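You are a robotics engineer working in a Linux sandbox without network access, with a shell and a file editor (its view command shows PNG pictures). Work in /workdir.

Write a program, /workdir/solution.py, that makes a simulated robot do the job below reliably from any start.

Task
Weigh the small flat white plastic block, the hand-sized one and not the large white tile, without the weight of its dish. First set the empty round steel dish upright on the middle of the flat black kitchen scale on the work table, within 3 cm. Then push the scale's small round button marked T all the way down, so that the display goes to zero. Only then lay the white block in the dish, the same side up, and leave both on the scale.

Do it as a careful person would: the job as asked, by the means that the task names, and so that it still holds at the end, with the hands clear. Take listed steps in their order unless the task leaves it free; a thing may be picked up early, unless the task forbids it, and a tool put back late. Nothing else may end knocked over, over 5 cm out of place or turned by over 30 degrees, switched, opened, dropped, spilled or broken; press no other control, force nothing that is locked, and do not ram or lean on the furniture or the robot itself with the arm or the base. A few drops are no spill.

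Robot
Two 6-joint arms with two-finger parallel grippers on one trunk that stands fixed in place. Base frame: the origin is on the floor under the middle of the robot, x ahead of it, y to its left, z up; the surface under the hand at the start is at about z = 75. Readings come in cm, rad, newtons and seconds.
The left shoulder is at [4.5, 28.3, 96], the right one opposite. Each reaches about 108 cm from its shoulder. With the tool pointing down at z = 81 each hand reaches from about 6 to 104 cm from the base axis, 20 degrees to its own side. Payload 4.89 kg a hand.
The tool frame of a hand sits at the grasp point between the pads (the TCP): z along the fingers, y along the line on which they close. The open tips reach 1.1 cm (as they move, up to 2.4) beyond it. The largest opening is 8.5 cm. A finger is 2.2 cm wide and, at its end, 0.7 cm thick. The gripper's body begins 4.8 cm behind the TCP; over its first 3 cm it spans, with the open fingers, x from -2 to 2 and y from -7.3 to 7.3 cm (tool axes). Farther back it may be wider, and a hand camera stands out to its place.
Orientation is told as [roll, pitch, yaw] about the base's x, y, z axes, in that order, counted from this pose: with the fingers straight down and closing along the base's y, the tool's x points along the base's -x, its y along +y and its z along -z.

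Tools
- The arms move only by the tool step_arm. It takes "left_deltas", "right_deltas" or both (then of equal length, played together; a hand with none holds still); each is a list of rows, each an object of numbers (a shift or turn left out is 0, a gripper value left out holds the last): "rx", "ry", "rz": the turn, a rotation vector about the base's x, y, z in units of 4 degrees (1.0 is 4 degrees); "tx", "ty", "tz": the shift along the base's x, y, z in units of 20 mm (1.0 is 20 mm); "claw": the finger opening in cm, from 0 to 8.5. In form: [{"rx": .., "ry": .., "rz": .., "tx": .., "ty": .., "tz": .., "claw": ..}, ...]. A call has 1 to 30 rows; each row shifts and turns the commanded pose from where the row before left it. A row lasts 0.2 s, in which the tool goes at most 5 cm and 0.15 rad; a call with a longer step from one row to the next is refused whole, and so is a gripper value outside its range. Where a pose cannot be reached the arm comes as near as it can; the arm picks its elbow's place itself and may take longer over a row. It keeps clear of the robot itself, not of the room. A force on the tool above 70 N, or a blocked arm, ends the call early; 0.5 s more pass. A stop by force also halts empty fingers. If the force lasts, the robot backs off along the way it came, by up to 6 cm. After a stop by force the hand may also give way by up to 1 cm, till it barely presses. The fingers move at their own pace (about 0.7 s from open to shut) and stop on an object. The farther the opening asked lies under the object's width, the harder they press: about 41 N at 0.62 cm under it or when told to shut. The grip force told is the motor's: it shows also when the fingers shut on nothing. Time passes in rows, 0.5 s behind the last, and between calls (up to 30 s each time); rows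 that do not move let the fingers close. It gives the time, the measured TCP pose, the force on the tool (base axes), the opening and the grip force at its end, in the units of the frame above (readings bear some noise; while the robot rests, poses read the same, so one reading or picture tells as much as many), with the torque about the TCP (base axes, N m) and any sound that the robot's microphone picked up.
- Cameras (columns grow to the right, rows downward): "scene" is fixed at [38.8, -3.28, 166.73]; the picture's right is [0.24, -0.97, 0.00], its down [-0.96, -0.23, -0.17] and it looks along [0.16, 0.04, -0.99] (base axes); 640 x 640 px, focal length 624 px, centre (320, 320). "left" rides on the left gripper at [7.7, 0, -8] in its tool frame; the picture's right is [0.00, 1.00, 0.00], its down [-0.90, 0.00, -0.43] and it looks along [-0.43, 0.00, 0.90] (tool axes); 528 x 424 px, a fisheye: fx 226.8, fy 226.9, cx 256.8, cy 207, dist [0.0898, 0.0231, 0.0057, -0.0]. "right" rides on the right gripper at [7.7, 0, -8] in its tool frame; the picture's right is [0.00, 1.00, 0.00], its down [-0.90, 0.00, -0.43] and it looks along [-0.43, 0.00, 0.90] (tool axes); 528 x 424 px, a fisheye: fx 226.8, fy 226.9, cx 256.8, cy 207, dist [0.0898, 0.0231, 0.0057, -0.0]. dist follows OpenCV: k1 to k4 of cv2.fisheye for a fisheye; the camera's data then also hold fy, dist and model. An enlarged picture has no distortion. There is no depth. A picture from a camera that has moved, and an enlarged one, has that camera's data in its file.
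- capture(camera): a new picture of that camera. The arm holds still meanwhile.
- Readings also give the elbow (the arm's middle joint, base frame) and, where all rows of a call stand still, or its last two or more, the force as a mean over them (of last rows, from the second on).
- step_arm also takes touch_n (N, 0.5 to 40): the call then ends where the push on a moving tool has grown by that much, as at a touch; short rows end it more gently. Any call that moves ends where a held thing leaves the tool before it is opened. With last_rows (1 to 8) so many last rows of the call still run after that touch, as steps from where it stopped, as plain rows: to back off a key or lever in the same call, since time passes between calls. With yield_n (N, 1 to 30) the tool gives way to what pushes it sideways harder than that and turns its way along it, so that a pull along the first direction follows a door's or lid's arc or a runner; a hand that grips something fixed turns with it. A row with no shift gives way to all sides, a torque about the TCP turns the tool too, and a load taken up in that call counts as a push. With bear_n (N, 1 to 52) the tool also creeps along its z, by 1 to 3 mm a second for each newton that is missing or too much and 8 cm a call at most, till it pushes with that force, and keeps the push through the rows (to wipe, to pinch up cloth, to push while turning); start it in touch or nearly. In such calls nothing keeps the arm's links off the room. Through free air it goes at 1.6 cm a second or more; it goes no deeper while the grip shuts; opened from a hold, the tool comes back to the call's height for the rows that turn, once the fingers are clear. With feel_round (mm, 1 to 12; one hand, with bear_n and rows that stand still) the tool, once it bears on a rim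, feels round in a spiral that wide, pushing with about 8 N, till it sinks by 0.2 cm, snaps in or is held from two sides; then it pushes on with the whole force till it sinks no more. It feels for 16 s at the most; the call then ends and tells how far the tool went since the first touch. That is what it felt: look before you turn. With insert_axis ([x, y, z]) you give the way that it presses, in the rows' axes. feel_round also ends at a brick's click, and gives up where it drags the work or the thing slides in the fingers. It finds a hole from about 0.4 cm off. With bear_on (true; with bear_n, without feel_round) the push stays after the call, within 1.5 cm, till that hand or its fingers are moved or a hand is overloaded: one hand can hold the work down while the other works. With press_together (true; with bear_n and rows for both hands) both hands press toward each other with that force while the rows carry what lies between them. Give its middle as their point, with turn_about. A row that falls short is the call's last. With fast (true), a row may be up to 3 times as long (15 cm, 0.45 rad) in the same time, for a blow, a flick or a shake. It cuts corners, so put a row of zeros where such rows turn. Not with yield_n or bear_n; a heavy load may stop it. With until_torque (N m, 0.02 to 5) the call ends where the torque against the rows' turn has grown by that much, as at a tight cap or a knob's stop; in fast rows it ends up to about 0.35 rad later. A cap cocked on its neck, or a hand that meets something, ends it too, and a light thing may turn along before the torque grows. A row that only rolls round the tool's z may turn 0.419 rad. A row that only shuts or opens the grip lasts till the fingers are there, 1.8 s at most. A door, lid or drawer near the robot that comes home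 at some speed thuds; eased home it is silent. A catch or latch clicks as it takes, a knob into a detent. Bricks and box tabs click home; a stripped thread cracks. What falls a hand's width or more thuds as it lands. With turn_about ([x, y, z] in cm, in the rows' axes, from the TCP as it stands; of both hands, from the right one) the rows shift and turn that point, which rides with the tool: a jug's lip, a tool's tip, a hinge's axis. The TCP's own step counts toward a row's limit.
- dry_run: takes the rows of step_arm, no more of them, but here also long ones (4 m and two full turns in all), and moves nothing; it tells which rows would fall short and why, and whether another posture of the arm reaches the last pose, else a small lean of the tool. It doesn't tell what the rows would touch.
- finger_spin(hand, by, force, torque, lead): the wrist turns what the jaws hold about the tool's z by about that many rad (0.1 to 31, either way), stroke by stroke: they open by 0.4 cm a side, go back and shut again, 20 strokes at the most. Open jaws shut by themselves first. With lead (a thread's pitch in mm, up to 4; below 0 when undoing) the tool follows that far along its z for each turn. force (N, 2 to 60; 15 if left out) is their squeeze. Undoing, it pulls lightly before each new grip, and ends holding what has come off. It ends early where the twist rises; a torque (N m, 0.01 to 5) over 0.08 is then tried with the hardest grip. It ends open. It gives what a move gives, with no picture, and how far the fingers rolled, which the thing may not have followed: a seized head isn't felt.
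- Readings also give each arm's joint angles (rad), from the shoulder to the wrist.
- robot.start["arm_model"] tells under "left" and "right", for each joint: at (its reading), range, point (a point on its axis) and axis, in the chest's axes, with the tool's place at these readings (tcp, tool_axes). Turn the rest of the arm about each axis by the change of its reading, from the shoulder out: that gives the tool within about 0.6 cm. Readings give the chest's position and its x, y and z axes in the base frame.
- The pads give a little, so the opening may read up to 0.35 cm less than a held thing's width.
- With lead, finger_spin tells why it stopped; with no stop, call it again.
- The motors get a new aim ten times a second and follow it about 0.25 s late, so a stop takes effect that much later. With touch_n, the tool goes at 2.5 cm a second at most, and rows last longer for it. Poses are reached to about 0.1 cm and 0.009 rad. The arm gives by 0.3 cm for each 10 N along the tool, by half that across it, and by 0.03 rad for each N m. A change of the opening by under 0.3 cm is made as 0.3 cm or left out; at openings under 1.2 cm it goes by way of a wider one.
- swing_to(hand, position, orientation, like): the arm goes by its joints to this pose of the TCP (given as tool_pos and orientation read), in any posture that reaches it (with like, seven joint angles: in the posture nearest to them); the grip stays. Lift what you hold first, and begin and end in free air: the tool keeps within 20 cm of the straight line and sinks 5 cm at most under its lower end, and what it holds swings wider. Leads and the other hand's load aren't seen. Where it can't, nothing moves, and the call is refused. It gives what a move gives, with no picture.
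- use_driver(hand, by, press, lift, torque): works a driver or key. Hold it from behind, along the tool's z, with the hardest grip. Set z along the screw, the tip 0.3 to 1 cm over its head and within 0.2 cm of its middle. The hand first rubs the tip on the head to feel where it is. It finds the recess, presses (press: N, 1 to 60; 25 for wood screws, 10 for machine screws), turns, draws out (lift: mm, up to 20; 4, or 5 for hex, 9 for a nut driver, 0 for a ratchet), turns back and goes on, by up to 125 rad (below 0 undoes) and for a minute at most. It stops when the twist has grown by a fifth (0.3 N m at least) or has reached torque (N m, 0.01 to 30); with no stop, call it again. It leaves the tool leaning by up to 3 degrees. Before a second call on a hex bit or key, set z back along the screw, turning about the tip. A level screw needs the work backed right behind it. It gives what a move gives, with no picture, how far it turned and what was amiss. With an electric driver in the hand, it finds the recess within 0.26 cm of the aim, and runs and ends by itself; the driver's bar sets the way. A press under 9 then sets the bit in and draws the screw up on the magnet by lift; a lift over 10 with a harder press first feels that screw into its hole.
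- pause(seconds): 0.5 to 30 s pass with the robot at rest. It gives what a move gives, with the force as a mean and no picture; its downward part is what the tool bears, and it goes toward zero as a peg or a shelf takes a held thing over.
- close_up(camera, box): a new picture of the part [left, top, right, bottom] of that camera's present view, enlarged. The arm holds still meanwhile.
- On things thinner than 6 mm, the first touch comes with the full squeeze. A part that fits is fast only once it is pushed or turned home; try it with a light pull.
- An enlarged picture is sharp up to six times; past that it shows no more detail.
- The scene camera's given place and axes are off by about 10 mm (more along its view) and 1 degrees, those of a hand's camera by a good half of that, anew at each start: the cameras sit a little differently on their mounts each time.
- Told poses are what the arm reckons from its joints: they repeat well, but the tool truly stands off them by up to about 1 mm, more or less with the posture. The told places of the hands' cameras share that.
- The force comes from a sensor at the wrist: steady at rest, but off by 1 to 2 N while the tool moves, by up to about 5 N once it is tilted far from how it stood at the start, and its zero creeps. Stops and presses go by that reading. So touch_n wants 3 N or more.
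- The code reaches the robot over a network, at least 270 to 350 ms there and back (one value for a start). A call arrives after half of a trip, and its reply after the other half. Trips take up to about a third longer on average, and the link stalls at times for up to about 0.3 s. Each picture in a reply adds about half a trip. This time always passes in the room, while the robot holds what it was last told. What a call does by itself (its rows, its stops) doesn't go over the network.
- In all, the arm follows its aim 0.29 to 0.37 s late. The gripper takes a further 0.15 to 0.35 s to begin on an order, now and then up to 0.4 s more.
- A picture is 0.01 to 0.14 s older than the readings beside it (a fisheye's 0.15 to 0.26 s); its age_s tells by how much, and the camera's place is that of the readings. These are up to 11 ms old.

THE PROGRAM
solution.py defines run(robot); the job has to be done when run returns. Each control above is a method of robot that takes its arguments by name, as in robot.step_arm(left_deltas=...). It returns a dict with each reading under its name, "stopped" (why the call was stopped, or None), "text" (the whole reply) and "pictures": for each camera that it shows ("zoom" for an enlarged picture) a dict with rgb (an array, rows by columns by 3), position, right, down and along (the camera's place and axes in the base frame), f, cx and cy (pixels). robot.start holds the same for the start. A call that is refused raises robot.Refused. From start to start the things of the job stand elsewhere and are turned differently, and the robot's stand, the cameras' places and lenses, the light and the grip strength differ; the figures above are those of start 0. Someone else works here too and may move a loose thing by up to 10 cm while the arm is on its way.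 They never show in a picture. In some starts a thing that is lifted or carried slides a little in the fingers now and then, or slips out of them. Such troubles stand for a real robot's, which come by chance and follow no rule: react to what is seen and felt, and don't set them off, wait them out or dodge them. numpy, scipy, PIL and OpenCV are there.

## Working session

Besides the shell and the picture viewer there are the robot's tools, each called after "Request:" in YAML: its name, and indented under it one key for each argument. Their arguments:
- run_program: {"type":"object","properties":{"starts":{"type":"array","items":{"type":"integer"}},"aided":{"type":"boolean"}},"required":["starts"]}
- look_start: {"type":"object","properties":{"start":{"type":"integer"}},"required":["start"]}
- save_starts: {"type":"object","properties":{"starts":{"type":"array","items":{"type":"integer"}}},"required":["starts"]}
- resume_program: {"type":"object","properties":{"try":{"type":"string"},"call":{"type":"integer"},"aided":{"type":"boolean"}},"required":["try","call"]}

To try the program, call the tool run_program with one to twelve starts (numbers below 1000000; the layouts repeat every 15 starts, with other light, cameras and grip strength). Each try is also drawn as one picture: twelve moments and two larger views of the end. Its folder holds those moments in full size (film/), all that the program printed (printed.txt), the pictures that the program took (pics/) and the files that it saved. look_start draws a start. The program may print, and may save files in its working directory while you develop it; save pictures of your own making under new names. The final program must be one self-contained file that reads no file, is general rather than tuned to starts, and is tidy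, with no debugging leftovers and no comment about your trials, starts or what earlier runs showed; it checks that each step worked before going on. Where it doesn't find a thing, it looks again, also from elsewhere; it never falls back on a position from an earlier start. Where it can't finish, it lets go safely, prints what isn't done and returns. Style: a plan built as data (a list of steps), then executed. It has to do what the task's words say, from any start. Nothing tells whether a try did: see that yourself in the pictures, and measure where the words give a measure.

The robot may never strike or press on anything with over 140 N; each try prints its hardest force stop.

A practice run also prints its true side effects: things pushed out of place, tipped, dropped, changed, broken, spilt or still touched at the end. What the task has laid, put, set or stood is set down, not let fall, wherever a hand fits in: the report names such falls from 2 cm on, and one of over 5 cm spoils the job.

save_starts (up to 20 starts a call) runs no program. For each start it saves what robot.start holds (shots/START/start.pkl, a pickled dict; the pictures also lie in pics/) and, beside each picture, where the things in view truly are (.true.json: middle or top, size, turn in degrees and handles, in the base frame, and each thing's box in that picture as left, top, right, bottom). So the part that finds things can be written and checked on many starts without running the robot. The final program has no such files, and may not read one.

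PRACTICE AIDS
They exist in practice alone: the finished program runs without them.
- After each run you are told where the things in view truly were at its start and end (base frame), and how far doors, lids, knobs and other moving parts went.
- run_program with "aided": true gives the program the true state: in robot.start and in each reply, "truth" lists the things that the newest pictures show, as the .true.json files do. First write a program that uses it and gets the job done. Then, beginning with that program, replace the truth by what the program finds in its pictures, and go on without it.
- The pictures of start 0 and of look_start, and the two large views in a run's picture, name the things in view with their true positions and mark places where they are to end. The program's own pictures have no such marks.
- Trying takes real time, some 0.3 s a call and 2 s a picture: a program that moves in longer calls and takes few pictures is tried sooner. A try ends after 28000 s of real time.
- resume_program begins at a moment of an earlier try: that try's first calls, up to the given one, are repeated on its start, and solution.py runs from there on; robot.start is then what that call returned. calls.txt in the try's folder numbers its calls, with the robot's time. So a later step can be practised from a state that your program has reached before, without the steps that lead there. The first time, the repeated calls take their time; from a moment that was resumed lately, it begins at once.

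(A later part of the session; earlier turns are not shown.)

Request:
run_program:
  starts: [1005,1006,1007,1008,1009,1010,1011,1012]

```text
start 1005: the program ran to its end; ended at 256 s after 116 calls; force stops 0; side effects: none; picture: runs/018_start1005/film.png
truly, at the start (base frame, cm): steel parts dish middle [61.6, -6.7, 77.1], turned 178.0 degrees; kitchen scale pan top [67.8, 14.0, 76.8], turned -90.0 degrees; kitchen scale tare button middle [57.4, 8.5, 76.9], slid to -0.0 (shut 0.0, open 0.2); white plastic block middle [57.6, -25.3, 75.7], turned 10.0 degrees; dish top [61.6, -6.7, 76.4], turned 178.0 degrees; lens locker door middle [65.6, -23.3, 82.7], turned to 0.0 degrees (shut 0.0, open 100.0); laptop tray middle [73.2, -23.8, 98.5], turned to -0.0 degrees (shut 0.0, open 40.0); tray side clamp middle [69.1, -3.5, 97.6], slid to 0.0 (shut 0.0, open 6.4); aluminium lens locker middle [72.2, -24.6, 83.1], turned -90.0 degrees; tray side clamp middle [69.0, -44.1, 97.6], slid to 0.0 (shut 0.0, open 6.4); steel test disc middle [61.4, -39.6, 75.1], turned -70.0 degrees; kitchen scale middle [66.0, 14.0, 75.9], turned -90.0 degrees; stop screw middle [58.7, -47.8, 77.9], turned -90.0 degrees; coiled motor lead middle [84.2, -37.3, 77.3], turned -90.0 degrees; steel tag middle [82.7, 40.1, 75.5], turned -73.0 degrees
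truly, at the end (base frame, cm): steel parts dish middle [67.1, 13.6, 78.9], turned 174.0 degrees; kitchen scale pan top [67.8, 14.0, 76.8], turned -90.0 degrees; kitchen scale tare button middle [57.4, 8.5, 76.9], slid to -0.0 (shut 0.0, open 0.2); white plastic block middle [67.0, 13.9, 79.7], turned 85.0 degrees; dish top [67.1, 13.6, 78.2], turned 174.0 degrees; kitchen scale middle [66.0, 14.0, 75.9], turned -90.0 degrees; tray side clamp middle [69.1, -3.5, 97.6], slid to 0.0 (shut 0.0, open 6.4); tray side clamp middle [69.0, -44.1, 97.6], slid to 0.0 (shut 0.0, open 6.4); stop screw middle [58.7, -47.8, 77.9], turned -90.0 degrees
truly, parts that move: kitchen scale tare button slides from 0 (shut) to 2 (open) mm: -0 at the start, -0 to 2 on the way, -0 at the end; lens locker door turns from 0 (shut) to 100 (open) degrees: 0 at the start, 0 to 0 on the way, 0 at the end; laptop tray turns from 0 (shut) to 40 (open) degrees: -0 at the start, -0 to -0 on the way, -0 at the end; tray side clamp slides from 0 (shut) to 64 (open) mm: 0 at the start, 0 to 0 on the way, 0 at the end; next design key slides from 0 (shut) to 2 (open) mm: -0 at the start, -0 to -0 on the way, -0 at the end; mark key slides from 0 (shut) to 2 (open) mm: -0 at the start, -0 to -0 on the way, -0 at the end; laptop lid turns from 0 (shut) to 120 (open) degrees: 106 at the start, 106 to 106 on the way, 106 at the end; frame key slides from 0 (shut) to 2 (open) mm: -0 at the start, -0 to -0 on the way, -0 at the end
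While trying to lay the block in the dish: the arm was stopped: stopped in row 7 (left hand): the held thing left the tool; the commanded pose is now the measured one.
Done: the block lies in the dish on the tared scale.

start 1006: the program ran to its end; ended at 187 s after 83 calls; force stops 0; side effects: none; picture: runs/018_start1006/film.png
truly, at the start (base frame, cm): steel parts dish middle [65.5, 5.0, 77.1], turned -90.0 degrees; kitchen scale pan top [72.8, 24.0, 76.8], turned -90.0 degrees; kitchen scale tare button middle [62.4, 18.5, 76.9], slid to -0.0 (shut 0.0, open 0.2); white plastic block middle [61.3, -22.9, 75.7], turned 91.0 degrees; dish top [65.5, 5.0, 76.4], turned -90.0 degrees; kitchen scale middle [71.0, 24.0, 75.9], turned -90.0 degrees; tray side clamp middle [74.0, -34.1, 97.6], slid to 0.0 (shut 0.0, open 6.4); laptop tray middle [78.2, -13.8, 98.5], turned to -0.0 degrees (shut 0.0, open 40.0); lens locker door middle [70.6, -13.3, 82.7], turned to 0.0 degrees (shut 0.0, open 100.0); tray side clamp middle [74.1, 6.5, 97.6], slid to 0.0 (shut 0.0, open 6.4); stop screw middle [63.7, -37.8, 77.9], turned -90.0 degrees; steel test disc middle [66.4, -29.6, 75.1], turned -70.0 degrees; aluminium lens locker middle [77.2, -14.6, 83.1], turned -90.0 degrees; steel tag middle [87.7, 50.1, 75.5], turned -73.0 degrees; spare lens middle [77.5, -13.1, 78.8], turned -90.0 degrees; lens cap middle [72.2, -52.1, 109.0], turned -90.0 degrees
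truly, at the end (base frame, cm): steel parts dish middle [72.2, 23.8, 78.9], turned -89.0 degrees; kitchen scale pan top [72.8, 24.0, 76.8], turned -90.0 degrees; kitchen scale tare button middle [62.4, 18.5, 76.9], slid to -0.0 (shut 0.0, open 0.2); white plastic block middle [72.1, 24.1, 79.8], turned 82.0 degrees; dish top [72.2, 23.8, 78.2], turned -89.0 degrees; tray side clamp middle [74.1, 6.5, 97.6], slid to 0.0 (shut 0.0, open 6.4); kitchen scale middle [71.0, 24.0, 75.9], turned -90.0 degrees
truly, parts that move: kitchen scale tare button slides from 0 (shut) to 2 (open) mm: -0 at the start, -0 to 2 on the way, -0 at the end; tray side clamp slides from 0 (shut) to 64 (open) mm: 0 at the start, 0 to 0 on the way, 0 at the end; laptop tray turns from 0 (shut) to 40 (open) degrees: -0 at the start, -0 to -0 on the way, -0 at the end; lens locker door turns from 0 (shut) to 100 (open) degrees: 0 at the start, 0 to 0 on the way, 0 at the end; laptop lid turns from 0 (shut) to 120 (open) degrees: 106 at the start, 106 to 106 on the way, 106 at the end; next design key slides from 0 (shut) to 2 (open) mm: -0 at the start, -0 to -0 on the way, -0 at the end; mark key slides from 0 (shut) to 2 (open) mm: -0 at the start, -0 to -0 on the way, -0 at the end; frame key slides from 0 (shut) to 2 (open) mm: -0 at the start, -0 to -0 on the way, -0 at the end
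Done: the block lies in the dish on the tared scale.

start 1007: the program ran to its end; ended at 203 s after 92 calls; force stops 0; side effects: none; picture: runs/018_start1007/film.png
truly, at the start (base frame, cm): steel parts dish middle [70.7, -0.3, 77.1], turned 83.0 degrees; kitchen scale pan top [72.8, 19.0, 76.8], turned -90.0 degrees; kitchen scale tare button middle [62.4, 13.5, 76.9], slid to -0.0 (shut 0.0, open 0.2); white plastic block middle [63.1, -23.2, 75.7], turned -90.0 degrees; dish top [70.7, -0.3, 76.4], turned 83.0 degrees; tray side clamp middle [74.0, -39.1, 97.6], slid to 0.0 (shut 0.0, open 6.4); laptop tray middle [78.2, -18.8, 98.5], turned to -0.0 degrees (shut 0.0, open 40.0); lens locker door middle [70.6, -18.3, 82.7], turned to 0.0 degrees (shut 0.0, open 100.0); tray side clamp middle [74.1, 1.5, 97.6], slid to 0.0 (shut 0.0, open 6.4); steel test disc middle [66.4, -34.6, 75.1], turned -70.0 degrees; stop screw middle [63.7, -42.8, 77.9], turned -90.0 degrees; kitchen scale middle [71.0, 19.0, 75.9], turned -90.0 degrees; aluminium lens locker middle [77.2, -19.6, 83.1], turned -90.0 degrees; lens cap middle [72.2, -57.1, 109.0], turned -90.0 degrees; motor lead middle [80.6, -32.2, 75.6]; round metal plug middle [80.9, -37.0, 75.8], turned -86.0 degrees
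truly, at the end (base frame, cm): steel parts dish middle [72.3, 19.0, 78.9], turned 78.0 degrees; kitchen scale pan top [72.8, 19.0, 76.8], turned -90.0 degrees; kitchen scale tare button middle [62.4, 13.5, 76.9], slid to -0.0 (shut 0.0, open 0.2); white plastic block middle [72.3, 18.7, 79.7], turned -90.0 degrees; dish top [72.3, 19.0, 78.2], turned 78.0 degrees; tray side clamp middle [74.1, 1.5, 97.6], slid to 0.0 (shut 0.0, open 6.4); kitchen scale middle [71.0, 19.0, 75.9], turned -90.0 degrees
truly, parts that move: kitchen scale tare button slides from 0 (shut) to 2 (open) mm: -0 at the start, -0 to 2 on the way, -0 at the end; tray side clamp slides from 0 (shut) to 64 (open) mm: 0 at the start, 0 to 0 on the way, 0 at the end; laptop tray turns from 0 (shut) to 40 (open) degrees: -0 at the start, -0 to -0 on the way, -0 at the end; lens locker door turns from 0 (shut) to 100 (open) degrees: 0 at the start, 0 to 0 on the way, 0 at the end; next design key slides from 0 (shut) to 2 (open) mm: -0 at the start, -0 to -0 on the way, -0 at the end; mark key slides from 0 (shut) to 2 (open) mm: -0 at the start, -0 to -0 on the way, -0 at the end; laptop lid turns from 0 (shut) to 120 (open) degrees: 106 at the start, 106 to 106 on the way, 106 at the end; frame key slides from 0 (shut) to 2 (open) mm: -0 at the start, -0 to -0 on the way, -0 at the end
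While trying to set the dish on the middle of the scale: the dish is not where it was.
Done: the block lies in the dish on the tared scale.

start 1008: the program ran to its end; ended at 213 s after 94 calls; force stops 0; side effects: none; picture: runs/018_start1008/film.png
truly, at the start (base frame, cm): steel parts dish middle [60.5, -5.0, 77.1], turned -90.0 degrees; kitchen scale pan top [67.8, 14.0, 76.8], turned -90.0 degrees; kitchen scale tare button middle [57.4, 8.5, 76.9], slid to -0.0 (shut 0.0, open 0.2); white plastic block middle [57.2, -23.4, 75.7], turned -23.0 degrees; dish top [60.5, -5.0, 76.4], turned -90.0 degrees; laptop tray middle [73.2, -23.8, 98.5], turned to -0.0 degrees (shut 0.0, open 40.0); tray side clamp middle [69.1, -3.5, 97.6], slid to 0.0 (shut 0.0, open 6.4); lens locker door middle [65.6, -23.3, 82.7], turned to 0.0 degrees (shut 0.0, open 100.0); aluminium lens locker middle [72.2, -24.6, 83.1], turned -90.0 degrees; tray side clamp middle [69.0, -44.1, 97.6], slid to 0.0 (shut 0.0, open 6.4); kitchen scale middle [66.0, 14.0, 75.9], turned -90.0 degrees; steel test disc middle [61.4, -39.6, 75.1], turned -70.0 degrees; stop screw middle [58.7, -47.8, 77.9], turned -90.0 degrees; round metal plug middle [75.9, -42.0, 75.8], turned -86.0 degrees; steel tag middle [82.7, 40.1, 75.5], turned -73.0 degrees
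truly, at the end (base frame, cm): steel parts dish middle [67.2, 13.9, 78.9], turned -88.0 degrees; kitchen scale pan top [67.8, 14.0, 76.8], turned -90.0 degrees; kitchen scale tare button middle [57.4, 8.5, 76.9], slid to -0.0 (shut 0.0, open 0.2); white plastic block middle [67.2, 13.6, 79.8], turned -105.0 degrees; dish top [67.2, 13.9, 78.2], turned -88.0 degrees; kitchen scale middle [66.0, 14.0, 75.9], turned -90.0 degrees; tray side clamp middle [69.1, -3.5, 97.6], slid to 0.0 (shut 0.0, open 6.4); tray side clamp middle [69.0, -44.1, 97.6], slid to 0.0 (shut 0.0, open 6.4); stop screw middle [58.7, -47.8, 77.9], turned -90.0 degrees
truly, parts that move: kitchen scale tare button slides from 0 (shut) to 2 (open) mm: -0 at the start, -0 to 2 on the way, -0 at the end; laptop tray turns from 0 (shut) to 40 (open) degrees: -0 at the start, -0 to -0 on the way, -0 at the end; tray side clamp slides from 0 (shut) to 64 (open) mm: 0 at the start, 0 to 0 on the way, 0 at the end; lens locker door turns from 0 (shut) to 100 (open) degrees: 0 at the start, 0 to 0 on the way, 0 at the end; laptop lid turns from 0 (shut) to 120 (open) degrees: 106 at the start, 106 to 106 on the way, 106 at the end; next design key slides from 0 (shut) to 2 (open) mm: -0 at the start, -0 to -0 on the way, -0 at the end; mark key slides from 0 (shut) to 2 (open) mm: -0 at the start, -0 to -0 on the way, -0 at the end; frame key slides from 0 (shut) to 2 (open) mm: -0 at the start, -0 to -0 on the way, -0 at the end
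Done: the block lies in the dish on the tared scale.

start 1009: the program ran to its end; ended at 192 s after 81 calls; force stops 0; side effects: none; picture: runs/018_start1009/film.png
truly, at the start (base frame, cm): steel parts dish middle [65.6, -0.3, 77.1], turned -14.0 degrees; kitchen scale pan top [67.8, 19.0, 76.8], turned -90.0 degrees; kitchen scale tare button middle [57.4, 13.5, 76.9], slid to -0.0 (shut 0.0, open 0.2); white plastic block middle [58.1, -23.2, 75.7], turned -90.0 degrees; dish top [65.6, -0.3, 76.4], turned -14.0 degrees; laptop tray middle [73.2, -18.8, 98.5], turned to -0.0 degrees (shut 0.0, open 40.0); kitchen scale middle [66.0, 19.0, 75.9], turned -90.0 degrees; tray side clamp middle [69.1, 1.5, 97.6], slid to 0.0 (shut 0.0, open 6.4); tray side clamp middle [69.0, -39.1, 97.6], slid to 0.0 (shut 0.0, open 6.4); lens locker door middle [65.6, -18.3, 82.7], turned to 0.0 degrees (shut 0.0, open 100.0); aluminium lens locker middle [72.2, -19.6, 83.1], turned -90.0 degrees; steel test disc middle [61.4, -34.6, 75.1], turned -70.0 degrees; stop screw middle [58.7, -42.8, 77.9], turned -90.0 degrees; lens cap middle [67.2, -57.1, 109.0], turned -90.0 degrees; steel tag middle [82.7, 45.1, 75.5], turned -73.0 degrees; motor lead middle [75.6, -32.2, 75.6]
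truly, at the end (base frame, cm): steel parts dish middle [67.1, 19.0, 78.9], turned -13.0 degrees; kitchen scale pan top [67.8, 19.0, 76.8], turned -90.0 degrees; kitchen scale tare button middle [57.4, 13.5, 76.9], slid to -0.0 (shut 0.0, open 0.2); white plastic block middle [67.2, 18.7, 79.8], turned -98.0 degrees; dish top [67.1, 19.0, 78.2], turned -13.0 degrees; tray side clamp middle [69.1, 1.5, 97.6], slid to 0.0 (shut 0.0, open 6.4); kitchen scale middle [66.0, 19.0, 75.9], turned -90.0 degrees; tray side clamp middle [69.0, -39.1, 97.6], slid to 0.0 (shut 0.0, open 6.4); stop screw middle [58.7, -42.8, 77.9], turned -90.0 degrees
truly, parts that move: kitchen scale tare button slides from 0 (shut) to 2 (open) mm: -0 at the start, -0 to 2 on the way, -0 at the end; laptop tray turns from 0 (shut) to 40 (open) degrees: -0 at the start, -0 to -0 on the way, -0 at the end; tray side clamp slides from 0 (shut) to 64 (open) mm: 0 at the start, 0 to 0 on the way, 0 at the end; lens locker door turns from 0 (shut) to 100 (open) degrees: 0 at the start, 0 to 0 on the way, 0 at the end; laptop lid turns from 0 (shut) to 120 (open) degrees: 106 at the start, 106 to 106 on the way, 106 at the end; next design key slides from 0 (shut) to 2 (open) mm: -0 at the start, -0 to -0 on the way, -0 at the end; mark key slides from 0 (shut) to 2 (open) mm: -0 at the start, -0 to -0 on the way, -0 at the end; frame key slides from 0 (shut) to 2 (open) mm: -0 at the start, -0 to -0 on the way, -0 at the end
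Done: the block lies in the dish on the tared scale.

start 1010: the program ran to its end; ended at 184 s after 82 calls; force stops 0; side effects: none; picture: runs/018_start1010/film.png
truly, at the start (base frame, cm): steel parts dish middle [60.5, 0.0, 77.1], turned -90.0 degrees; kitchen scale pan top [67.8, 19.0, 76.8], turned -90.0 degrees; kitchen scale tare button middle [57.4, 13.5, 76.9], slid to -0.0 (shut 0.0, open 0.2); white plastic block middle [56.6, -16.2, 75.7], turned 87.0 degrees; dish top [60.5, 0.0, 76.4], turned -90.0 degrees; tray side clamp middle [69.0, -39.1, 97.6], slid to 0.0 (shut 0.0, open 6.4); laptop tray middle [73.2, -18.8, 98.5], turned to -0.0 degrees (shut 0.0, open 40.0); lens locker door middle [65.6, -18.3, 82.7], turned to 0.0 degrees (shut 0.0, open 100.0); aluminium lens locker middle [72.2, -19.6, 83.1], turned -90.0 degrees; steel test disc middle [61.4, -34.6, 75.1], turned -70.0 degrees; stop screw middle [58.7, -42.8, 77.9], turned -90.0 degrees; kitchen scale middle [66.0, 19.0, 75.9], turned -90.0 degrees; coiled motor lead middle [84.2, -32.3, 77.3], turned -90.0 degrees; tray side clamp middle [69.1, 1.5, 97.6], slid to 0.0 (shut 0.0, open 6.4); white backing tile middle [69.2, -54.4, 78.0], turned -90.0 degrees; rotary lead middle [94.5, -45.6, 82.4]
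truly, at the end (base frame, cm): steel parts dish middle [67.3, 18.9, 78.9], turned -93.0 degrees; kitchen scale pan top [67.8, 19.0, 76.8], turned -90.0 degrees; kitchen scale tare button middle [57.4, 13.5, 76.9], slid to -0.0 (shut 0.0, open 0.2); white plastic block middle [67.2, 19.2, 79.8], turned 96.0 degrees; dish top [67.3, 18.9, 78.2], turned -93.0 degrees; tray side clamp middle [69.1, 1.5, 97.6], slid to 0.0 (shut 0.0, open 6.4); kitchen scale middle [66.0, 19.0, 75.9], turned -90.0 degrees; tray side clamp middle [69.0, -39.1, 97.6], slid to 0.0 (shut 0.0, open 6.4); stop screw middle [58.7, -42.8, 77.9], turned -90.0 degrees
truly, parts that move: kitchen scale tare button slides from 0 (shut) to 2 (open) mm: -0 at the start, -0 to 2 on the way, -0 at the end; tray side clamp slides from 0 (shut) to 64 (open) mm: 0 at the start, 0 to 0 on the way, 0 at the end; laptop tray turns from 0 (shut) to 40 (open) degrees: -0 at the start, -0 to -0 on the way, -0 at the end; lens locker door turns from 0 (shut) to 100 (open) degrees: 0 at the start, 0 to 0 on the way, 0 at the end; next design key slides from 0 (shut) to 2 (open) mm: -0 at the start, -0 to -0 on the way, -0 at the end; mark key slides from 0 (shut) to 2 (open) mm: -0 at the start, -0 to -0 on the way, -0 at the end; laptop lid turns from 0 (shut) to 120 (open) degrees: 106 at the start, 106 to 106 on the way, 106 at the end; frame key slides from 0 (shut) to 2 (open) mm: -0 at the start, -0 to -0 on the way, -0 at the end
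Done: the block lies in the dish on the tared scale.

start 1011: the program ran to its end; ended at 225 s after 96 calls; force stops 0; side effects: none; picture: runs/018_start1011/film.png
truly, at the start (base frame, cm): steel parts dish middle [64.4, -1.4, 77.1], turned -176.0 degrees; kitchen scale pan top [67.8, 19.0, 76.8], turned -90.0 degrees; kitchen scale tare button middle [57.4, 13.5, 76.9], slid to -0.0 (shut 0.0, open 0.2); white plastic block middle [57.0, -21.2, 75.7], turned -18.0 degrees; dish top [64.4, -1.4, 76.4], turned -176.0 degrees; laptop tray middle [73.2, -18.8, 98.5], turned to -0.0 degrees (shut 0.0, open 40.0); tray side clamp middle [69.0, -39.1, 97.6], slid to 0.0 (shut 0.0, open 6.4); lens locker door middle [65.6, -18.3, 82.7], turned to 0.0 degrees (shut 0.0, open 100.0); aluminium lens locker middle [72.2, -19.6, 83.1], turned -90.0 degrees; tray side clamp middle [69.1, 1.5, 97.6], slid to 0.0 (shut 0.0, open 6.4); steel test disc middle [61.4, -34.6, 75.1], turned -70.0 degrees; kitchen scale middle [66.0, 19.0, 75.9], turned -90.0 degrees; stop screw middle [58.7, -42.8, 77.9], turned -90.0 degrees; steel tag middle [82.7, 45.1, 75.5], turned -73.0 degrees; white backing tile middle [69.2, -54.4, 78.0], turned -90.0 degrees; rotary lead middle [94.5, -45.6, 82.4]
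truly, at the end (base frame, cm): steel parts dish middle [67.5, 19.1, 78.9], turned -176.0 degrees; kitchen scale pan top [67.8, 19.0, 76.8], turned -90.0 degrees; kitchen scale tare button middle [57.4, 13.5, 76.9], slid to -0.0 (shut 0.0, open 0.2); white plastic block middle [67.6, 18.9, 79.8], turned -83.0 degrees; dish top [67.5, 19.1, 78.2], turned -176.0 degrees; tray side clamp middle [69.1, 1.5, 97.6], slid to 0.0 (shut 0.0, open 6.4); kitchen scale middle [66.0, 19.0, 75.9], turned -90.0 degrees; tray side clamp middle [69.0, -39.1, 97.6], slid to 0.0 (shut 0.0, open 6.4); stop screw middle [58.7, -42.8, 77.9], turned -90.0 degrees
truly, parts that move: kitchen scale tare button slides from 0 (shut) to 2 (open) mm: -0 at the start, -0 to 2 on the way, -0 at the end; laptop tray turns from 0 (shut) to 40 (open) degrees: -0 at the start, -0 to -0 on the way, -0 at the end; tray side clamp slides from 0 (shut) to 64 (open) mm: 0 at the start, 0 to 0 on the way, 0 at the end; lens locker door turns from 0 (shut) to 100 (open) degrees: 0 at the start, 0 to 0 on the way, 0 at the end; laptop lid turns from 0 (shut) to 120 (open) degrees: 106 at the start, 106 to 106 on the way, 106 at the end; stop key slides from 0 (shut) to 2 (open) mm: -0 at the start, -0 to -0 on the way, -0 at the end; next design key slides from 0 (shut) to 2 (open) mm: -0 at the start, -0 to -0 on the way, -0 at the end; mark key slides from 0 (shut) to 2 (open) mm: -0 at the start, -0 to -0 on the way, -0 at the end
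Done: the block lies in the dish on the tared scale.

start 1012: the program ran to its end; ended at 238 s after 106 calls; force stops 0; side effects: none; picture: runs/018_start1012/film.png
truly, at the start (base frame, cm): steel parts dish middle [69.1, 5.3, 77.1], turned -166.0 degrees; kitchen scale pan top [72.8, 24.0, 76.8], turned -90.0 degrees; kitchen scale tare button middle [62.4, 18.5, 76.9], slid to -0.0 (shut 0.0, open 0.2); white plastic block middle [61.7, -15.3, 75.7], turned -156.0 degrees; dish top [69.1, 5.3, 76.4], turned -166.0 degrees; laptop tray middle [78.2, -13.8, 98.5], turned to -0.0 degrees (shut 0.0, open 40.0); lens locker door middle [70.6, -13.3, 82.7], turned to 0.0 degrees (shut 0.0, open 100.0); tray side clamp middle [74.0, -34.1, 97.6], slid to 0.0 (shut 0.0, open 6.4); tray side clamp middle [74.1, 6.5, 97.6], slid to 0.0 (shut 0.0, open 6.4); aluminium lens locker middle [77.2, -14.6, 83.1], turned -90.0 degrees; steel test disc middle [66.4, -29.6, 75.1], turned -70.0 degrees; kitchen scale middle [71.0, 24.0, 75.9], turned -90.0 degrees; stop screw middle [63.7, -37.8, 77.9], turned -90.0 degrees; steel tag middle [87.7, 50.1, 75.5], turned -73.0 degrees; steel tag middle [87.7, 56.7, 75.5], turned -84.0 degrees; motor lead middle [80.6, -27.2, 75.6]
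truly, at the end (base frame, cm): steel parts dish middle [72.5, 24.1, 78.9], turned -174.0 degrees; kitchen scale pan top [72.8, 24.0, 76.8], turned -90.0 degrees; kitchen scale tare button middle [62.4, 18.5, 76.9], slid to -0.0 (shut 0.0, open 0.2); white plastic block middle [72.5, 23.9, 79.8], turned -88.0 degrees; dish top [72.5, 24.1, 78.2], turned -174.0 degrees; tray side clamp middle [74.1, 6.5, 97.6], slid to 0.0 (shut 0.0, open 6.4); kitchen scale middle [71.0, 24.0, 75.9], turned -90.0 degrees
truly, parts that move: kitchen scale tare button slides from 0 (shut) to 2 (open) mm: -0 at the start, -0 to 2 on the way, -0 at the end; laptop tray turns from 0 (shut) to 40 (open) degrees: -0 at the start, -0 to -0 on the way, -0 at the end; lens locker door turns from 0 (shut) to 100 (open) degrees: 0 at the start, 0 to 0 on the way, 0 at the end; tray side clamp slides from 0 (shut) to 64 (open) mm: 0 at the start, 0 to 0 on the way, 0 at the end; next design key slides from 0 (shut) to 2 (open) mm: -0 at the start, -0 to -0 on the way, -0 at the end; mark key slides from 0 (shut) to 2 (open) mm: -0 at the start, -0 to -0 on the way, -0 at the end; laptop lid turns from 0 (shut) to 120 (open) degrees: 106 at the start, 106 to 106 on the way, 106 at the end; frame key slides from 0 (shut) to 2 (open) mm: -0 at the start, -0 to -0 on the way, -0 at the end
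While trying to set the dish on the middle of the scale: the arm was stopped: stopped in row 7 (left hand): the held thing left the tool; the commanded pose is now the measured one.
Done: the block lies in the dish on the tared scale.
```

Request:
run_program:
  starts: [1013,1014,1015,1016,1017,1018,1019]

```text
start 1013: the program ran to its end; ended at 228 s after 100 calls; force stops 0; side effects: none; picture: runs/019_start1013/film.png
truly, at the start (base frame, cm): steel parts dish middle [77.1, -4.6, 77.1], turned 1.0 degrees; kitchen scale pan top [72.8, 14.0, 76.8], turned -90.0 degrees; kitchen scale tare button middle [62.4, 8.5, 76.9], slid to -0.0 (shut 0.0, open 0.2); white plastic block middle [63.1, -28.2, 75.7], turned -90.0 degrees; dish top [77.1, -4.6, 76.4], turned 1.0 degrees; tray side clamp middle [74.0, -44.1, 97.6], slid to 0.0 (shut 0.0, open 6.4); laptop tray middle [78.2, -23.8, 98.5], turned to -0.0 degrees (shut 0.0, open 40.0); lens locker door middle [70.6, -23.3, 82.7], turned to 0.0 degrees (shut 0.0, open 100.0); aluminium lens locker middle [77.2, -24.6, 83.1], turned -90.0 degrees; steel test disc middle [66.4, -39.6, 75.1], turned -70.0 degrees; stop screw middle [63.7, -47.8, 77.9], turned -90.0 degrees; tray side clamp middle [74.1, -3.5, 97.6], slid to 0.0 (shut 0.0, open 6.4); kitchen scale middle [71.0, 14.0, 75.9], turned -90.0 degrees; coiled motor lead middle [89.2, -37.3, 77.3], turned -90.0 degrees; steel tag middle [87.7, 40.1, 75.5], turned -73.0 degrees; white backing tile middle [74.2, -59.4, 78.0], turned -90.0 degrees
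truly, at the end (base frame, cm): steel parts dish middle [72.5, 14.1, 78.9], turned -16.0 degrees; kitchen scale pan top [72.8, 14.0, 76.8], turned -90.0 degrees; kitchen scale tare button middle [62.4, 8.5, 76.9], slid to -0.0 (shut 0.0, open 0.2); white plastic block middle [72.7, 13.8, 79.7], turned -81.0 degrees; dish top [72.5, 14.1, 78.2], turned -16.0 degrees; kitchen scale middle [71.0, 14.0, 75.9], turned -90.0 degrees; tray side clamp middle [74.1, -3.5, 97.6], slid to 0.0 (shut 0.0, open 6.4)
truly, parts that move: kitchen scale tare button slides from 0 (shut) to 2 (open) mm: -0 at the start, -0 to 2 on the way, -0 at the end; tray side clamp slides from 0 (shut) to 64 (open) mm: 0 at the start, 0 to 0 on the way, 0 at the end; laptop tray turns from 0 (shut) to 40 (open) degrees: -0 at the start, -0 to -0 on the way, -0 at the end; lens locker door turns from 0 (shut) to 100 (open) degrees: 0 at the start, 0 to 0 on the way, 0 at the end; next design key slides from 0 (shut) to 2 (open) mm: -0 at the start, -0 to -0 on the way, -0 at the end; mark key slides from 0 (shut) to 2 (open) mm: -0 at the start, -0 to -0 on the way, -0 at the end; laptop lid turns from 0 (shut) to 120 (open) degrees: 106 at the start, 106 to 106 on the way, 106 at the end; frame key slides from 0 (shut) to 2 (open) mm: -0 at the start, -0 to -0 on the way, -0 at the end
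Done: the block lies in the dish on the tared scale.

start 1014: the program ran to its end; ended at 222 s after 93 calls; force stops 0; side effects: none; picture: runs/019_start1014/film.png
truly, at the start (base frame, cm): steel parts dish middle [68.0, 4.4, 77.1], turned -98.0 degrees; kitchen scale pan top [67.8, 24.0, 76.8], turned -90.0 degrees; kitchen scale tare button middle [57.4, 18.5, 76.9], slid to -0.0 (shut 0.0, open 0.2); white plastic block middle [58.5, -15.1, 75.7], turned -13.0 degrees; dish top [68.0, 4.4, 76.4], turned -98.0 degrees; laptop tray middle [73.2, -13.8, 98.5], turned to -0.0 degrees (shut 0.0, open 40.0); lens locker door middle [65.6, -13.3, 82.7], turned to 0.0 degrees (shut 0.0, open 100.0); tray side clamp middle [69.0, -34.1, 97.6], slid to 0.0 (shut 0.0, open 6.4); tray side clamp middle [69.1, 6.5, 97.6], slid to 0.0 (shut 0.0, open 6.4); aluminium lens locker middle [72.2, -14.6, 83.1], turned -90.0 degrees; steel test disc middle [61.4, -29.6, 75.1], turned -70.0 degrees; kitchen scale middle [66.0, 24.0, 75.9], turned -90.0 degrees; stop screw middle [58.7, -37.8, 77.9], turned -90.0 degrees; motor lead middle [75.6, -27.2, 75.6]; round metal plug middle [75.9, -32.0, 75.8], turned -86.0 degrees; coiled motor lead middle [84.2, -27.3, 77.3], turned -90.0 degrees
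truly, at the end (base frame, cm): steel parts dish middle [67.0, 24.4, 78.9], turned -97.0 degrees; kitchen scale pan top [67.8, 24.0, 76.8], turned -90.0 degrees; kitchen scale tare button middle [57.4, 18.5, 76.9], slid to -0.0 (shut 0.0, open 0.2); white plastic block middle [67.0, 24.3, 79.7], turned -108.0 degrees; dish top [67.0, 24.4, 78.2], turned -97.0 degrees; tray side clamp middle [69.1, 6.5, 97.6], slid to 0.0 (shut 0.0, open 6.4); kitchen scale middle [66.0, 24.0, 75.9], turned -90.0 degrees; stop screw middle [58.7, -37.8, 77.9], turned -90.0 degrees; tray side clamp middle [69.0, -34.1, 97.6], slid to 0.0 (shut 0.0, open 6.4)
truly, parts that move: kitchen scale tare button slides from 0 (shut) to 2 (open) mm: -0 at the start, -0 to 2 on the way, -0 at the end; laptop tray turns from 0 (shut) to 40 (open) degrees: -0 at the start, -0 to -0 on the way, -0 at the end; lens locker door turns from 0 (shut) to 100 (open) degrees: 0 at the start, 0 to 0 on the way, 0 at the end; tray side clamp slides from 0 (shut) to 64 (open) mm: 0 at the start, 0 to 0 on the way, 0 at the end; laptop lid turns from 0 (shut) to 120 (open) degrees: 106 at the start, 106 to 106 on the way, 106 at the end; next design key slides from 0 (shut) to 2 (open) mm: -0 at the start, -0 to -0 on the way, -0 at the end; mark key slides from 0 (shut) to 2 (open) mm: -0 at the start, -0 to -0 on the way, -0 at the end; frame key slides from 0 (shut) to 2 (open) mm: -0 at the start, -0 to -0 on the way, -0 at the end
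Done: the block lies in the dish on the tared scale.

start 1015: the program ran to its end; ended at 241 s after 104 calls; force stops 0; side effects: none; picture: runs/019_start1015/film.png
truly, at the start (base frame, cm): steel parts dish middle [62.0, -5.1, 77.1], turned 86.0 degrees; kitchen scale pan top [67.8, 14.0, 76.8], turned -90.0 degrees; kitchen scale tare button middle [57.4, 8.5, 76.9], slid to -0.0 (shut 0.0, open 0.2); white plastic block middle [57.0, -31.0, 75.7], turned -178.0 degrees; dish top [62.0, -5.1, 76.4], turned 86.0 degrees; laptop tray middle [73.2, -23.8, 98.5], turned to -0.0 degrees (shut 0.0, open 40.0); tray side clamp middle [69.0, -44.1, 97.6], slid to 0.0 (shut 0.0, open 6.4); lens locker door middle [65.6, -23.3, 82.7], turned to 0.0 degrees (shut 0.0, open 100.0); aluminium lens locker middle [72.2, -24.6, 83.1], turned -90.0 degrees; steel test disc middle [61.4, -39.6, 75.1], turned -70.0 degrees; stop screw middle [58.7, -47.8, 77.9], turned -90.0 degrees; tray side clamp middle [69.1, -3.5, 97.6], slid to 0.0 (shut 0.0, open 6.4); steel tag middle [82.7, 40.1, 75.5], turned -73.0 degrees; motor lead middle [75.6, -37.2, 75.6]; kitchen scale middle [66.0, 14.0, 75.9], turned -90.0 degrees; round metal plug middle [75.9, -42.0, 75.8], turned -86.0 degrees
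truly, at the end (base frame, cm): steel parts dish middle [67.4, 14.0, 78.9], turned 83.0 degrees; kitchen scale pan top [67.8, 14.0, 76.8], turned -90.0 degrees; kitchen scale tare button middle [57.4, 8.5, 76.9], slid to -0.0 (shut 0.0, open 0.2); white plastic block middle [67.3, 14.3, 79.8], turned 74.0 degrees; dish top [67.4, 14.0, 78.2], turned 83.0 degrees; kitchen scale middle [66.0, 14.0, 75.9], turned -90.0 degrees; tray side clamp middle [69.1, -3.5, 97.6], slid to 0.0 (shut 0.0, open 6.4); tray side clamp middle [69.0, -44.1, 97.6], slid to 0.0 (shut 0.0, open 6.4); stop screw middle [58.7, -47.8, 77.9], turned -90.0 degrees
truly, parts that move: kitchen scale tare button slides from 0 (shut) to 2 (open) mm: -0 at the start, -0 to 2 on the way, -0 at the end; laptop tray turns from 0 (shut) to 40 (open) degrees: -0 at the start, -0 to -0 on the way, -0 at the end; tray side clamp slides from 0 (shut) to 64 (open) mm: 0 at the start, 0 to 0 on the way, 0 at the end; lens locker door turns from 0 (shut) to 100 (open) degrees: 0 at the start, 0 to 0 on the way, 0 at the end; next design key slides from 0 (shut) to 2 (open) mm: -0 at the start, -0 to -0 on the way, -0 at the end; mark key slides from 0 (shut) to 2 (open) mm: -0 at the start, -0 to -0 on the way, -0 at the end; laptop lid turns from 0 (shut) to 120 (open) degrees: 106 at the start, 106 to 106 on the way, 106 at the end; frame key slides from 0 (shut) to 2 (open) mm: -0 at the start, -0 to -0 on the way, -0 at the end
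Done: the block lies in the dish on the tared scale.

start 1016: the program ran to its end; ended at 188 s after 83 calls; force stops 0; side effects: none; picture: runs/019_start1016/film.png
truly, at the start (base frame, cm): steel parts dish middle [60.5, 5.0, 77.1], turned -90.0 degrees; kitchen scale pan top [67.8, 24.0, 76.8], turned -90.0 degrees; kitchen scale tare button middle [57.4, 18.5, 76.9], slid to -0.0 (shut 0.0, open 0.2); white plastic block middle [57.3, -17.2, 75.7], turned -31.0 degrees; dish top [60.5, 5.0, 76.4], turned -90.0 degrees; laptop tray middle [73.2, -13.8, 98.5], turned to -0.0 degrees (shut 0.0, open 40.0); lens locker door middle [65.6, -13.3, 82.7], turned to 0.0 degrees (shut 0.0, open 100.0); tray side clamp middle [69.0, -34.1, 97.6], slid to 0.0 (shut 0.0, open 6.4); aluminium lens locker middle [72.2, -14.6, 83.1], turned -90.0 degrees; steel test disc middle [61.4, -29.6, 75.1], turned -70.0 degrees; tray side clamp middle [69.1, 6.5, 97.6], slid to 0.0 (shut 0.0, open 6.4); motor lead middle [75.6, -27.2, 75.6]; stop screw middle [58.7, -37.8, 77.9], turned -90.0 degrees; kitchen scale middle [66.0, 24.0, 75.9], turned -90.0 degrees; round metal plug middle [75.9, -32.0, 75.8], turned -86.0 degrees; coiled motor lead middle [84.2, -27.3, 77.3], turned -90.0 degrees
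truly, at the end (base frame, cm): steel parts dish middle [67.5, 23.9, 78.9], turned -90.0 degrees; kitchen scale pan top [67.8, 24.0, 76.8], turned -90.0 degrees; kitchen scale tare button middle [57.4, 18.5, 76.9], slid to -0.0 (shut 0.0, open 0.2); white plastic block middle [67.5, 23.7, 79.8], turned -100.0 degrees; dish top [67.5, 23.9, 78.2], turned -90.0 degrees; tray side clamp middle [69.1, 6.5, 97.6], slid to 0.0 (shut 0.0, open 6.4); kitchen scale middle [66.0, 24.0, 75.9], turned -90.0 degrees; stop screw middle [58.7, -37.8, 77.9], turned -90.0 degrees; tray side clamp middle [69.0, -34.1, 97.6], slid to 0.0 (shut 0.0, open 6.4)
truly, parts that move: kitchen scale tare button slides from 0 (shut) to 2 (open) mm: -0 at the start, -0 to 2 on the way, -0 at the end; laptop tray turns from 0 (shut) to 40 (open) degrees: -0 at the start, -0 to -0 on the way, -0 at the end; lens locker door turns from 0 (shut) to 100 (open) degrees: 0 at the start, 0 to 0 on the way, 0 at the end; tray side clamp slides from 0 (shut) to 64 (open) mm: 0 at the start, 0 to 0 on the way, 0 at the end; next design key slides from 0 (shut) to 2 (open) mm: -0 at the start, -0 to -0 on the way, -0 at the end; mark key slides from 0 (shut) to 2 (open) mm: -0 at the start, -0 to -0 on the way, -0 at the end; laptop lid turns from 0 (shut) to 120 (open) degrees: 106 at the start, 106 to 106 on the way, 106 at the end; frame key slides from 0 (shut) to 2 (open) mm: -0 at the start, -0 to -0 on the way, -0 at the end
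Done: the block lies in the dish on the tared scale.

start 1017: the program ran to its end; ended at 171 s after 72 calls; force stops 0; side effects: none; picture: runs/019_start1017/film.png
truly, at the start (base frame, cm): steel parts dish middle [60.7, -0.9, 77.1], turned -4.0 degrees; kitchen scale pan top [67.8, 19.0, 76.8], turned -90.0 degrees; kitchen scale tare button middle [57.4, 13.5, 76.9], slid to -0.0 (shut 0.0, open 0.2); white plastic block middle [57.1, -26.7, 75.7], turned -95.0 degrees; dish top [60.7, -0.9, 76.4], turned -4.0 degrees; tray side clamp middle [69.0, -39.1, 97.6], slid to 0.0 (shut 0.0, open 6.4); laptop tray middle [73.2, -18.8, 98.5], turned to -0.0 degrees (shut 0.0, open 40.0); lens locker door middle [65.6, -18.3, 82.7], turned to 0.0 degrees (shut 0.0, open 100.0); aluminium lens locker middle [72.2, -19.6, 83.1], turned -90.0 degrees; stop screw middle [58.7, -42.8, 77.9], turned -90.0 degrees; steel test disc middle [61.4, -34.6, 75.1], turned -70.0 degrees; coiled motor lead middle [84.2, -32.3, 77.3], turned -90.0 degrees; kitchen scale middle [66.0, 19.0, 75.9], turned -90.0 degrees; white backing tile middle [69.2, -54.4, 78.0], turned -90.0 degrees; tray side clamp middle [69.1, 1.5, 97.6], slid to 0.0 (shut 0.0, open 6.4); steel tag middle [82.7, 45.1, 75.5], turned -73.0 degrees
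truly, at the end (base frame, cm): steel parts dish middle [67.4, 19.2, 78.9], turned -2.0 degrees; kitchen scale pan top [67.8, 19.0, 76.8], turned -90.0 degrees; kitchen scale tare button middle [57.4, 13.5, 76.9], slid to -0.0 (shut 0.0, open 0.2); white plastic block middle [67.7, 19.1, 79.6], turned -91.0 degrees; dish top [67.4, 19.2, 78.2], turned -2.0 degrees; tray side clamp middle [69.1, 1.5, 97.6], slid to 0.0 (shut 0.0, open 6.4); kitchen scale middle [66.0, 19.0, 75.9], turned -90.0 degrees; lens cap middle [67.2, -57.1, 109.0], turned -90.0 degrees; tray side clamp middle [69.0, -39.1, 97.6], slid to 0.0 (shut 0.0, open 6.4); stop screw middle [58.7, -42.8, 77.9], turned -90.0 degrees
truly, parts that move: kitchen scale tare button slides from 0 (shut) to 2 (open) mm: -0 at the start, -0 to 2 on the way, -0 at the end; tray side clamp slides from 0 (shut) to 64 (open) mm: 0 at the start, 0 to 0 on the way, 0 at the end; laptop tray turns from 0 (shut) to 40 (open) degrees: -0 at the start, -0 to -0 on the way, -0 at the end; lens locker door turns from 0 (shut) to 100 (open) degrees: 0 at the start, 0 to 0 on the way, 0 at the end; next design key slides from 0 (shut) to 2 (open) mm: -0 at the start, -0 to -0 on the way, -0 at the end; mark key slides from 0 (shut) to 2 (open) mm: -0 at the start, -0 to -0 on the way, -0 at the end; laptop lid turns from 0 (shut) to 120 (open) degrees: 106 at the start, 106 to 106 on the way, 106 at the end; frame key slides from 0 (shut) to 2 (open) mm: -0 at the start, -0 to -0 on the way, -0 at the end
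While trying to lay the block in the dish: the arm was stopped: stopped in row 7 (left hand): the held thing left the tool; the commanded pose is now the measured one.
Done: the block lies in the dish on the tared scale.

start 1018: the program ran to its end; ended at 240 s after 105 calls; force stops 0; side effects: none; picture: runs/019_start1018/film.png
truly, at the start (base frame, cm): steel parts dish middle [57.8, -5.7, 77.1], turned 179.0 degrees; kitchen scale pan top [62.8, 14.0, 76.8], turned -90.0 degrees; kitchen scale tare button middle [52.4, 8.5, 76.9], slid to -0.0 (shut 0.0, open 0.2); white plastic block middle [50.0, -31.9, 75.7], turned 0.0 degrees; dish top [57.8, -5.7, 76.4], turned 179.0 degrees; lens locker door middle [60.6, -23.3, 82.7], turned to 0.0 degrees (shut 0.0, open 100.0); laptop tray middle [68.2, -23.8, 98.5], turned to -0.0 degrees (shut 0.0, open 40.0); tray side clamp middle [64.1, -44.1, 97.6], slid to 0.0 (shut 0.0, open 6.4); steel test disc middle [56.4, -39.6, 75.1], turned -70.0 degrees; tray side clamp middle [64.1, -3.5, 97.6], slid to 0.0 (shut 0.0, open 6.4); aluminium lens locker middle [67.2, -24.5, 83.1], turned -90.0 degrees; stop screw middle [53.8, -47.7, 77.9], turned -90.0 degrees; kitchen scale middle [61.0, 14.0, 75.9], turned -90.0 degrees; motor lead middle [70.6, -37.2, 75.6]; round metal plug middle [70.9, -42.0, 75.8], turned -86.0 degrees; coiled motor lead middle [79.2, -37.2, 77.3], turned -90.0 degrees
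truly, at the end (base frame, cm): steel parts dish middle [62.5, 14.1, 78.9], turned 176.0 degrees; kitchen scale pan top [62.8, 14.0, 76.8], turned -90.0 degrees; kitchen scale tare button middle [52.4, 8.5, 76.9], slid to -0.0 (shut 0.0, open 0.2); white plastic block middle [62.7, 13.8, 79.9], turned -89.0 degrees; dish top [62.5, 14.1, 78.2], turned 176.0 degrees; kitchen scale middle [61.0, 14.0, 75.9], turned -90.0 degrees; tray side clamp middle [64.1, -3.5, 97.6], slid to 0.0 (shut 0.0, open 6.4); tray side clamp middle [64.1, -44.1, 97.6], slid to 0.0 (shut 0.0, open 6.4); stop screw middle [53.8, -47.7, 77.9], turned -90.0 degrees; steel test disc middle [56.4, -39.6, 75.1], turned -70.0 degrees
truly, parts that move: kitchen scale tare button slides from 0 (shut) to 2 (open) mm: -0 at the start, -0 to 2 on the way, -0 at the end; lens locker door turns from 0 (shut) to 100 (open) degrees: 0 at the start, 0 to 0 on the way, 0 at the end; laptop tray turns from 0 (shut) to 40 (open) degrees: -0 at the start, -0 to -0 on the way, -0 at the end; tray side clamp slides from 0 (shut) to 64 (open) mm: 0 at the start, 0 to 0 on the way, 0 at the end; next design key slides from 0 (shut) to 2 (open) mm: -0 at the start, -0 to -0 on the way, -0 at the end; mark key slides from 0 (shut) to 2 (open) mm: -0 at the start, -0 to -0 on the way, -0 at the end; frame key slides from 0 (shut) to 2 (open) mm: -0 at the start, -0 to -0 on the way, -0 at the end; laptop lid turns from 0 (shut) to 120 (open) degrees: 106 at the start, 106 to 106 on the way, 106 at the end
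While trying to set the dish on the middle of the scale: the dish is not where it was.
Done: the block lies in the dish on the tared scale.

start 1019: the program ran to its end; ended at 249 s after 103 calls; force stops 0; side effects: none; picture: runs/019_start1019/film.png
truly, at the start (base frame, cm): steel parts dish middle [63.5, -0.5, 77.1], turned 12.0 degrees; kitchen scale pan top [67.8, 19.0, 76.8], turned -90.0 degrees; kitchen scale tare button middle [57.4, 13.5, 76.9], slid to -0.0 (shut 0.0, open 0.2); white plastic block middle [56.2, -18.4, 75.7], turned 155.0 degrees; dish top [63.5, -0.5, 76.4], turned 12.0 degrees; laptop tray middle [73.2, -18.8, 98.5], turned to -0.0 degrees (shut 0.0, open 40.0); tray side clamp middle [69.0, -39.1, 97.6], slid to 0.0 (shut 0.0, open 6.4); lens locker door middle [65.6, -18.3, 82.7], turned to 0.0 degrees (shut 0.0, open 100.0); aluminium lens locker middle [72.2, -19.6, 83.1], turned -90.0 degrees; tray side clamp middle [69.1, 1.5, 97.6], slid to 0.0 (shut 0.0, open 6.4); steel test disc middle [61.4, -34.6, 75.1], turned -70.0 degrees; stop screw middle [58.7, -42.8, 77.9], turned -90.0 degrees; coiled motor lead middle [84.2, -32.3, 77.3], turned -90.0 degrees; steel tag middle [82.7, 45.1, 75.5], turned -73.0 degrees; kitchen scale middle [66.0, 19.0, 75.9], turned -90.0 degrees; steel tag middle [82.7, 51.7, 75.5], turned -84.0 degrees
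truly, at the end (base frame, cm): steel parts dish middle [67.8, 19.5, 78.9], turned 8.0 degrees; kitchen scale pan top [67.8, 19.0, 76.8], turned -90.0 degrees; kitchen scale tare button middle [57.4, 13.5, 76.9], slid to -0.0 (shut 0.0, open 0.2); white plastic block middle [67.7, 19.8, 79.8], turned 94.0 degrees; dish top [67.8, 19.5, 78.2], turned 8.0 degrees; tray side clamp middle [69.1, 1.5, 97.6], slid to 0.0 (shut 0.0, open 6.4); kitchen scale middle [66.0, 19.0, 75.9], turned -90.0 degrees; tray side clamp middle [69.0, -39.1, 97.6], slid to 0.0 (shut 0.0, open 6.4); stop screw middle [58.7, -42.8, 77.9], turned -90.0 degrees
truly, parts that move: kitchen scale tare button slides from 0 (shut) to 2 (open) mm: -0 at the start, -0 to 2 on the way, -0 at the end; laptop tray turns from 0 (shut) to 40 (open) degrees: -0 at the start, -0 to -0 on the way, -0 at the end; tray side clamp slides from 0 (shut) to 64 (open) mm: 0 at the start, 0 to 0 on the way, 0 at the end; lens locker door turns from 0 (shut) to 100 (open) degrees: 0 at the start, 0 to 0 on the way, 0 at the end; next design key slides from 0 (shut) to 2 (open) mm: -0 at the start, -0 to -0 on the way, -0 at the end; mark key slides from 0 (shut) to 2 (open) mm: -0 at the start, -0 to -0 on the way, -0 at the end; laptop lid turns from 0 (shut) to 120 (open) degrees: 106 at the start, 106 to 106 on the way, 106 at the end; frame key slides from 0 (shut) to 2 (open) mm: -0 at the start, -0 to -0 on the way, -0 at the end
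While trying to set the dish on the middle of the scale: the dish is not where it was.
Done: the block lies in the dish on the tared scale.
```

```bash
cd /workdir && md5sum solution.py && ls runs/018_start1005 runs/018_start1005/pics | head -60; ls -d runs/019*
```

```text
37980d54b1777c987aa959f8e62bdee4  solution.py
runs/018_start1005:
calls.txt
film
film.png
pics
printed.txt
solution.py

runs/018_start1005/pics:
000_left.json
000_left.png
000_right.json
000_right.png
000_scene.json
000_scene.png
006_left.json
006_left.png
008_left.json
008_left.png
011_left.json
011_left.png
014_left.json
014_left.png
018_left.json
018_left.png
021_left.json
021_left.png
023_left.json
023_left.png
030_left.json
030_left.png
035_left.json
035_left.png
039_left.json
039_left.png
048_left.json
048_left.png
051_left.json
051_left.png
056_left.json
056_left.png
067_left.json
067_left.png
072_left.json
072_left.png
081_left.json
081_left.png
084_left.json
084_left.png
087_left.json
087_left.png
092_left.json
092_left.png
102_left.json
102_left.png
104_left.json
104_left.png
108_left.json
108_left.png
110_left.json
runs/019_start1013
runs/019_start1014
runs/019_start1015
runs/019_start1016
runs/019_start1017
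runs/019_start1018
runs/019_start1019
```

```bash
cd /workdir && md5sum solution.py && wc -l solution.py && ls runs | tail -20 && ls runs/019_start1019 runs/019_start1019/pics runs/019_start1019/film 2>/dev/null | head -100
```

```text
37980d54b1777c987aa959f8e62bdee4  solution.py
1188 solution.py
017_start86
017_start88
017_start89
017_start90
017_start91
018_start1005
018_start1006
018_start1007
018_start1008
018_start1009
018_start1010
018_start1011
018_start1012
019_start1013
019_start1014
019_start1015
019_start1016
019_start1017
019_start1018
019_start1019
runs/019_start1019:
calls.txt
film
film.png
pics
printed.txt
solution.py

runs/019_start1019/film:
00_0s.png
01_19s.png
02_37s.png
03_64s.png
04_83s.png
05_97s.png
06_117s.png
07_133s.png
08_164s.png
09_200s.png
10_223s.png
11_249s.png

runs/019_start1019/pics:
000_left.json
000_left.png
000_right.json
000_right.png
000_scene.json
000_scene.png
007_left.json
007_left.png
009_left.json
009_left.png
012_left.json
012_left.png
014_left.json
014_left.png
018_left.json
018_left.png
021_left.json
021_left.png
023_left.json
023_left.png
030_left.json
030_left.png
034_left.json
034_left.png
037_left.json
037_left.png
044_left.json
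044_left.png
049_left.json
049_left.png
052_left.json
052_left.png
061_left.json
061_left.png
064_left.json
064_left.png
068_left.json
068_left.png
077_left.json
077_left.png
083_left.json
083_left.png
091_left.json
091_left.png
094_left.json
094_left.png
097_left.json
097_left.png
102_left.json
102_left.png
108_left.json
108_left.png
126_left.json
126_left.png
128_left.json
128_left.png
130_left.json
130_left.png
```

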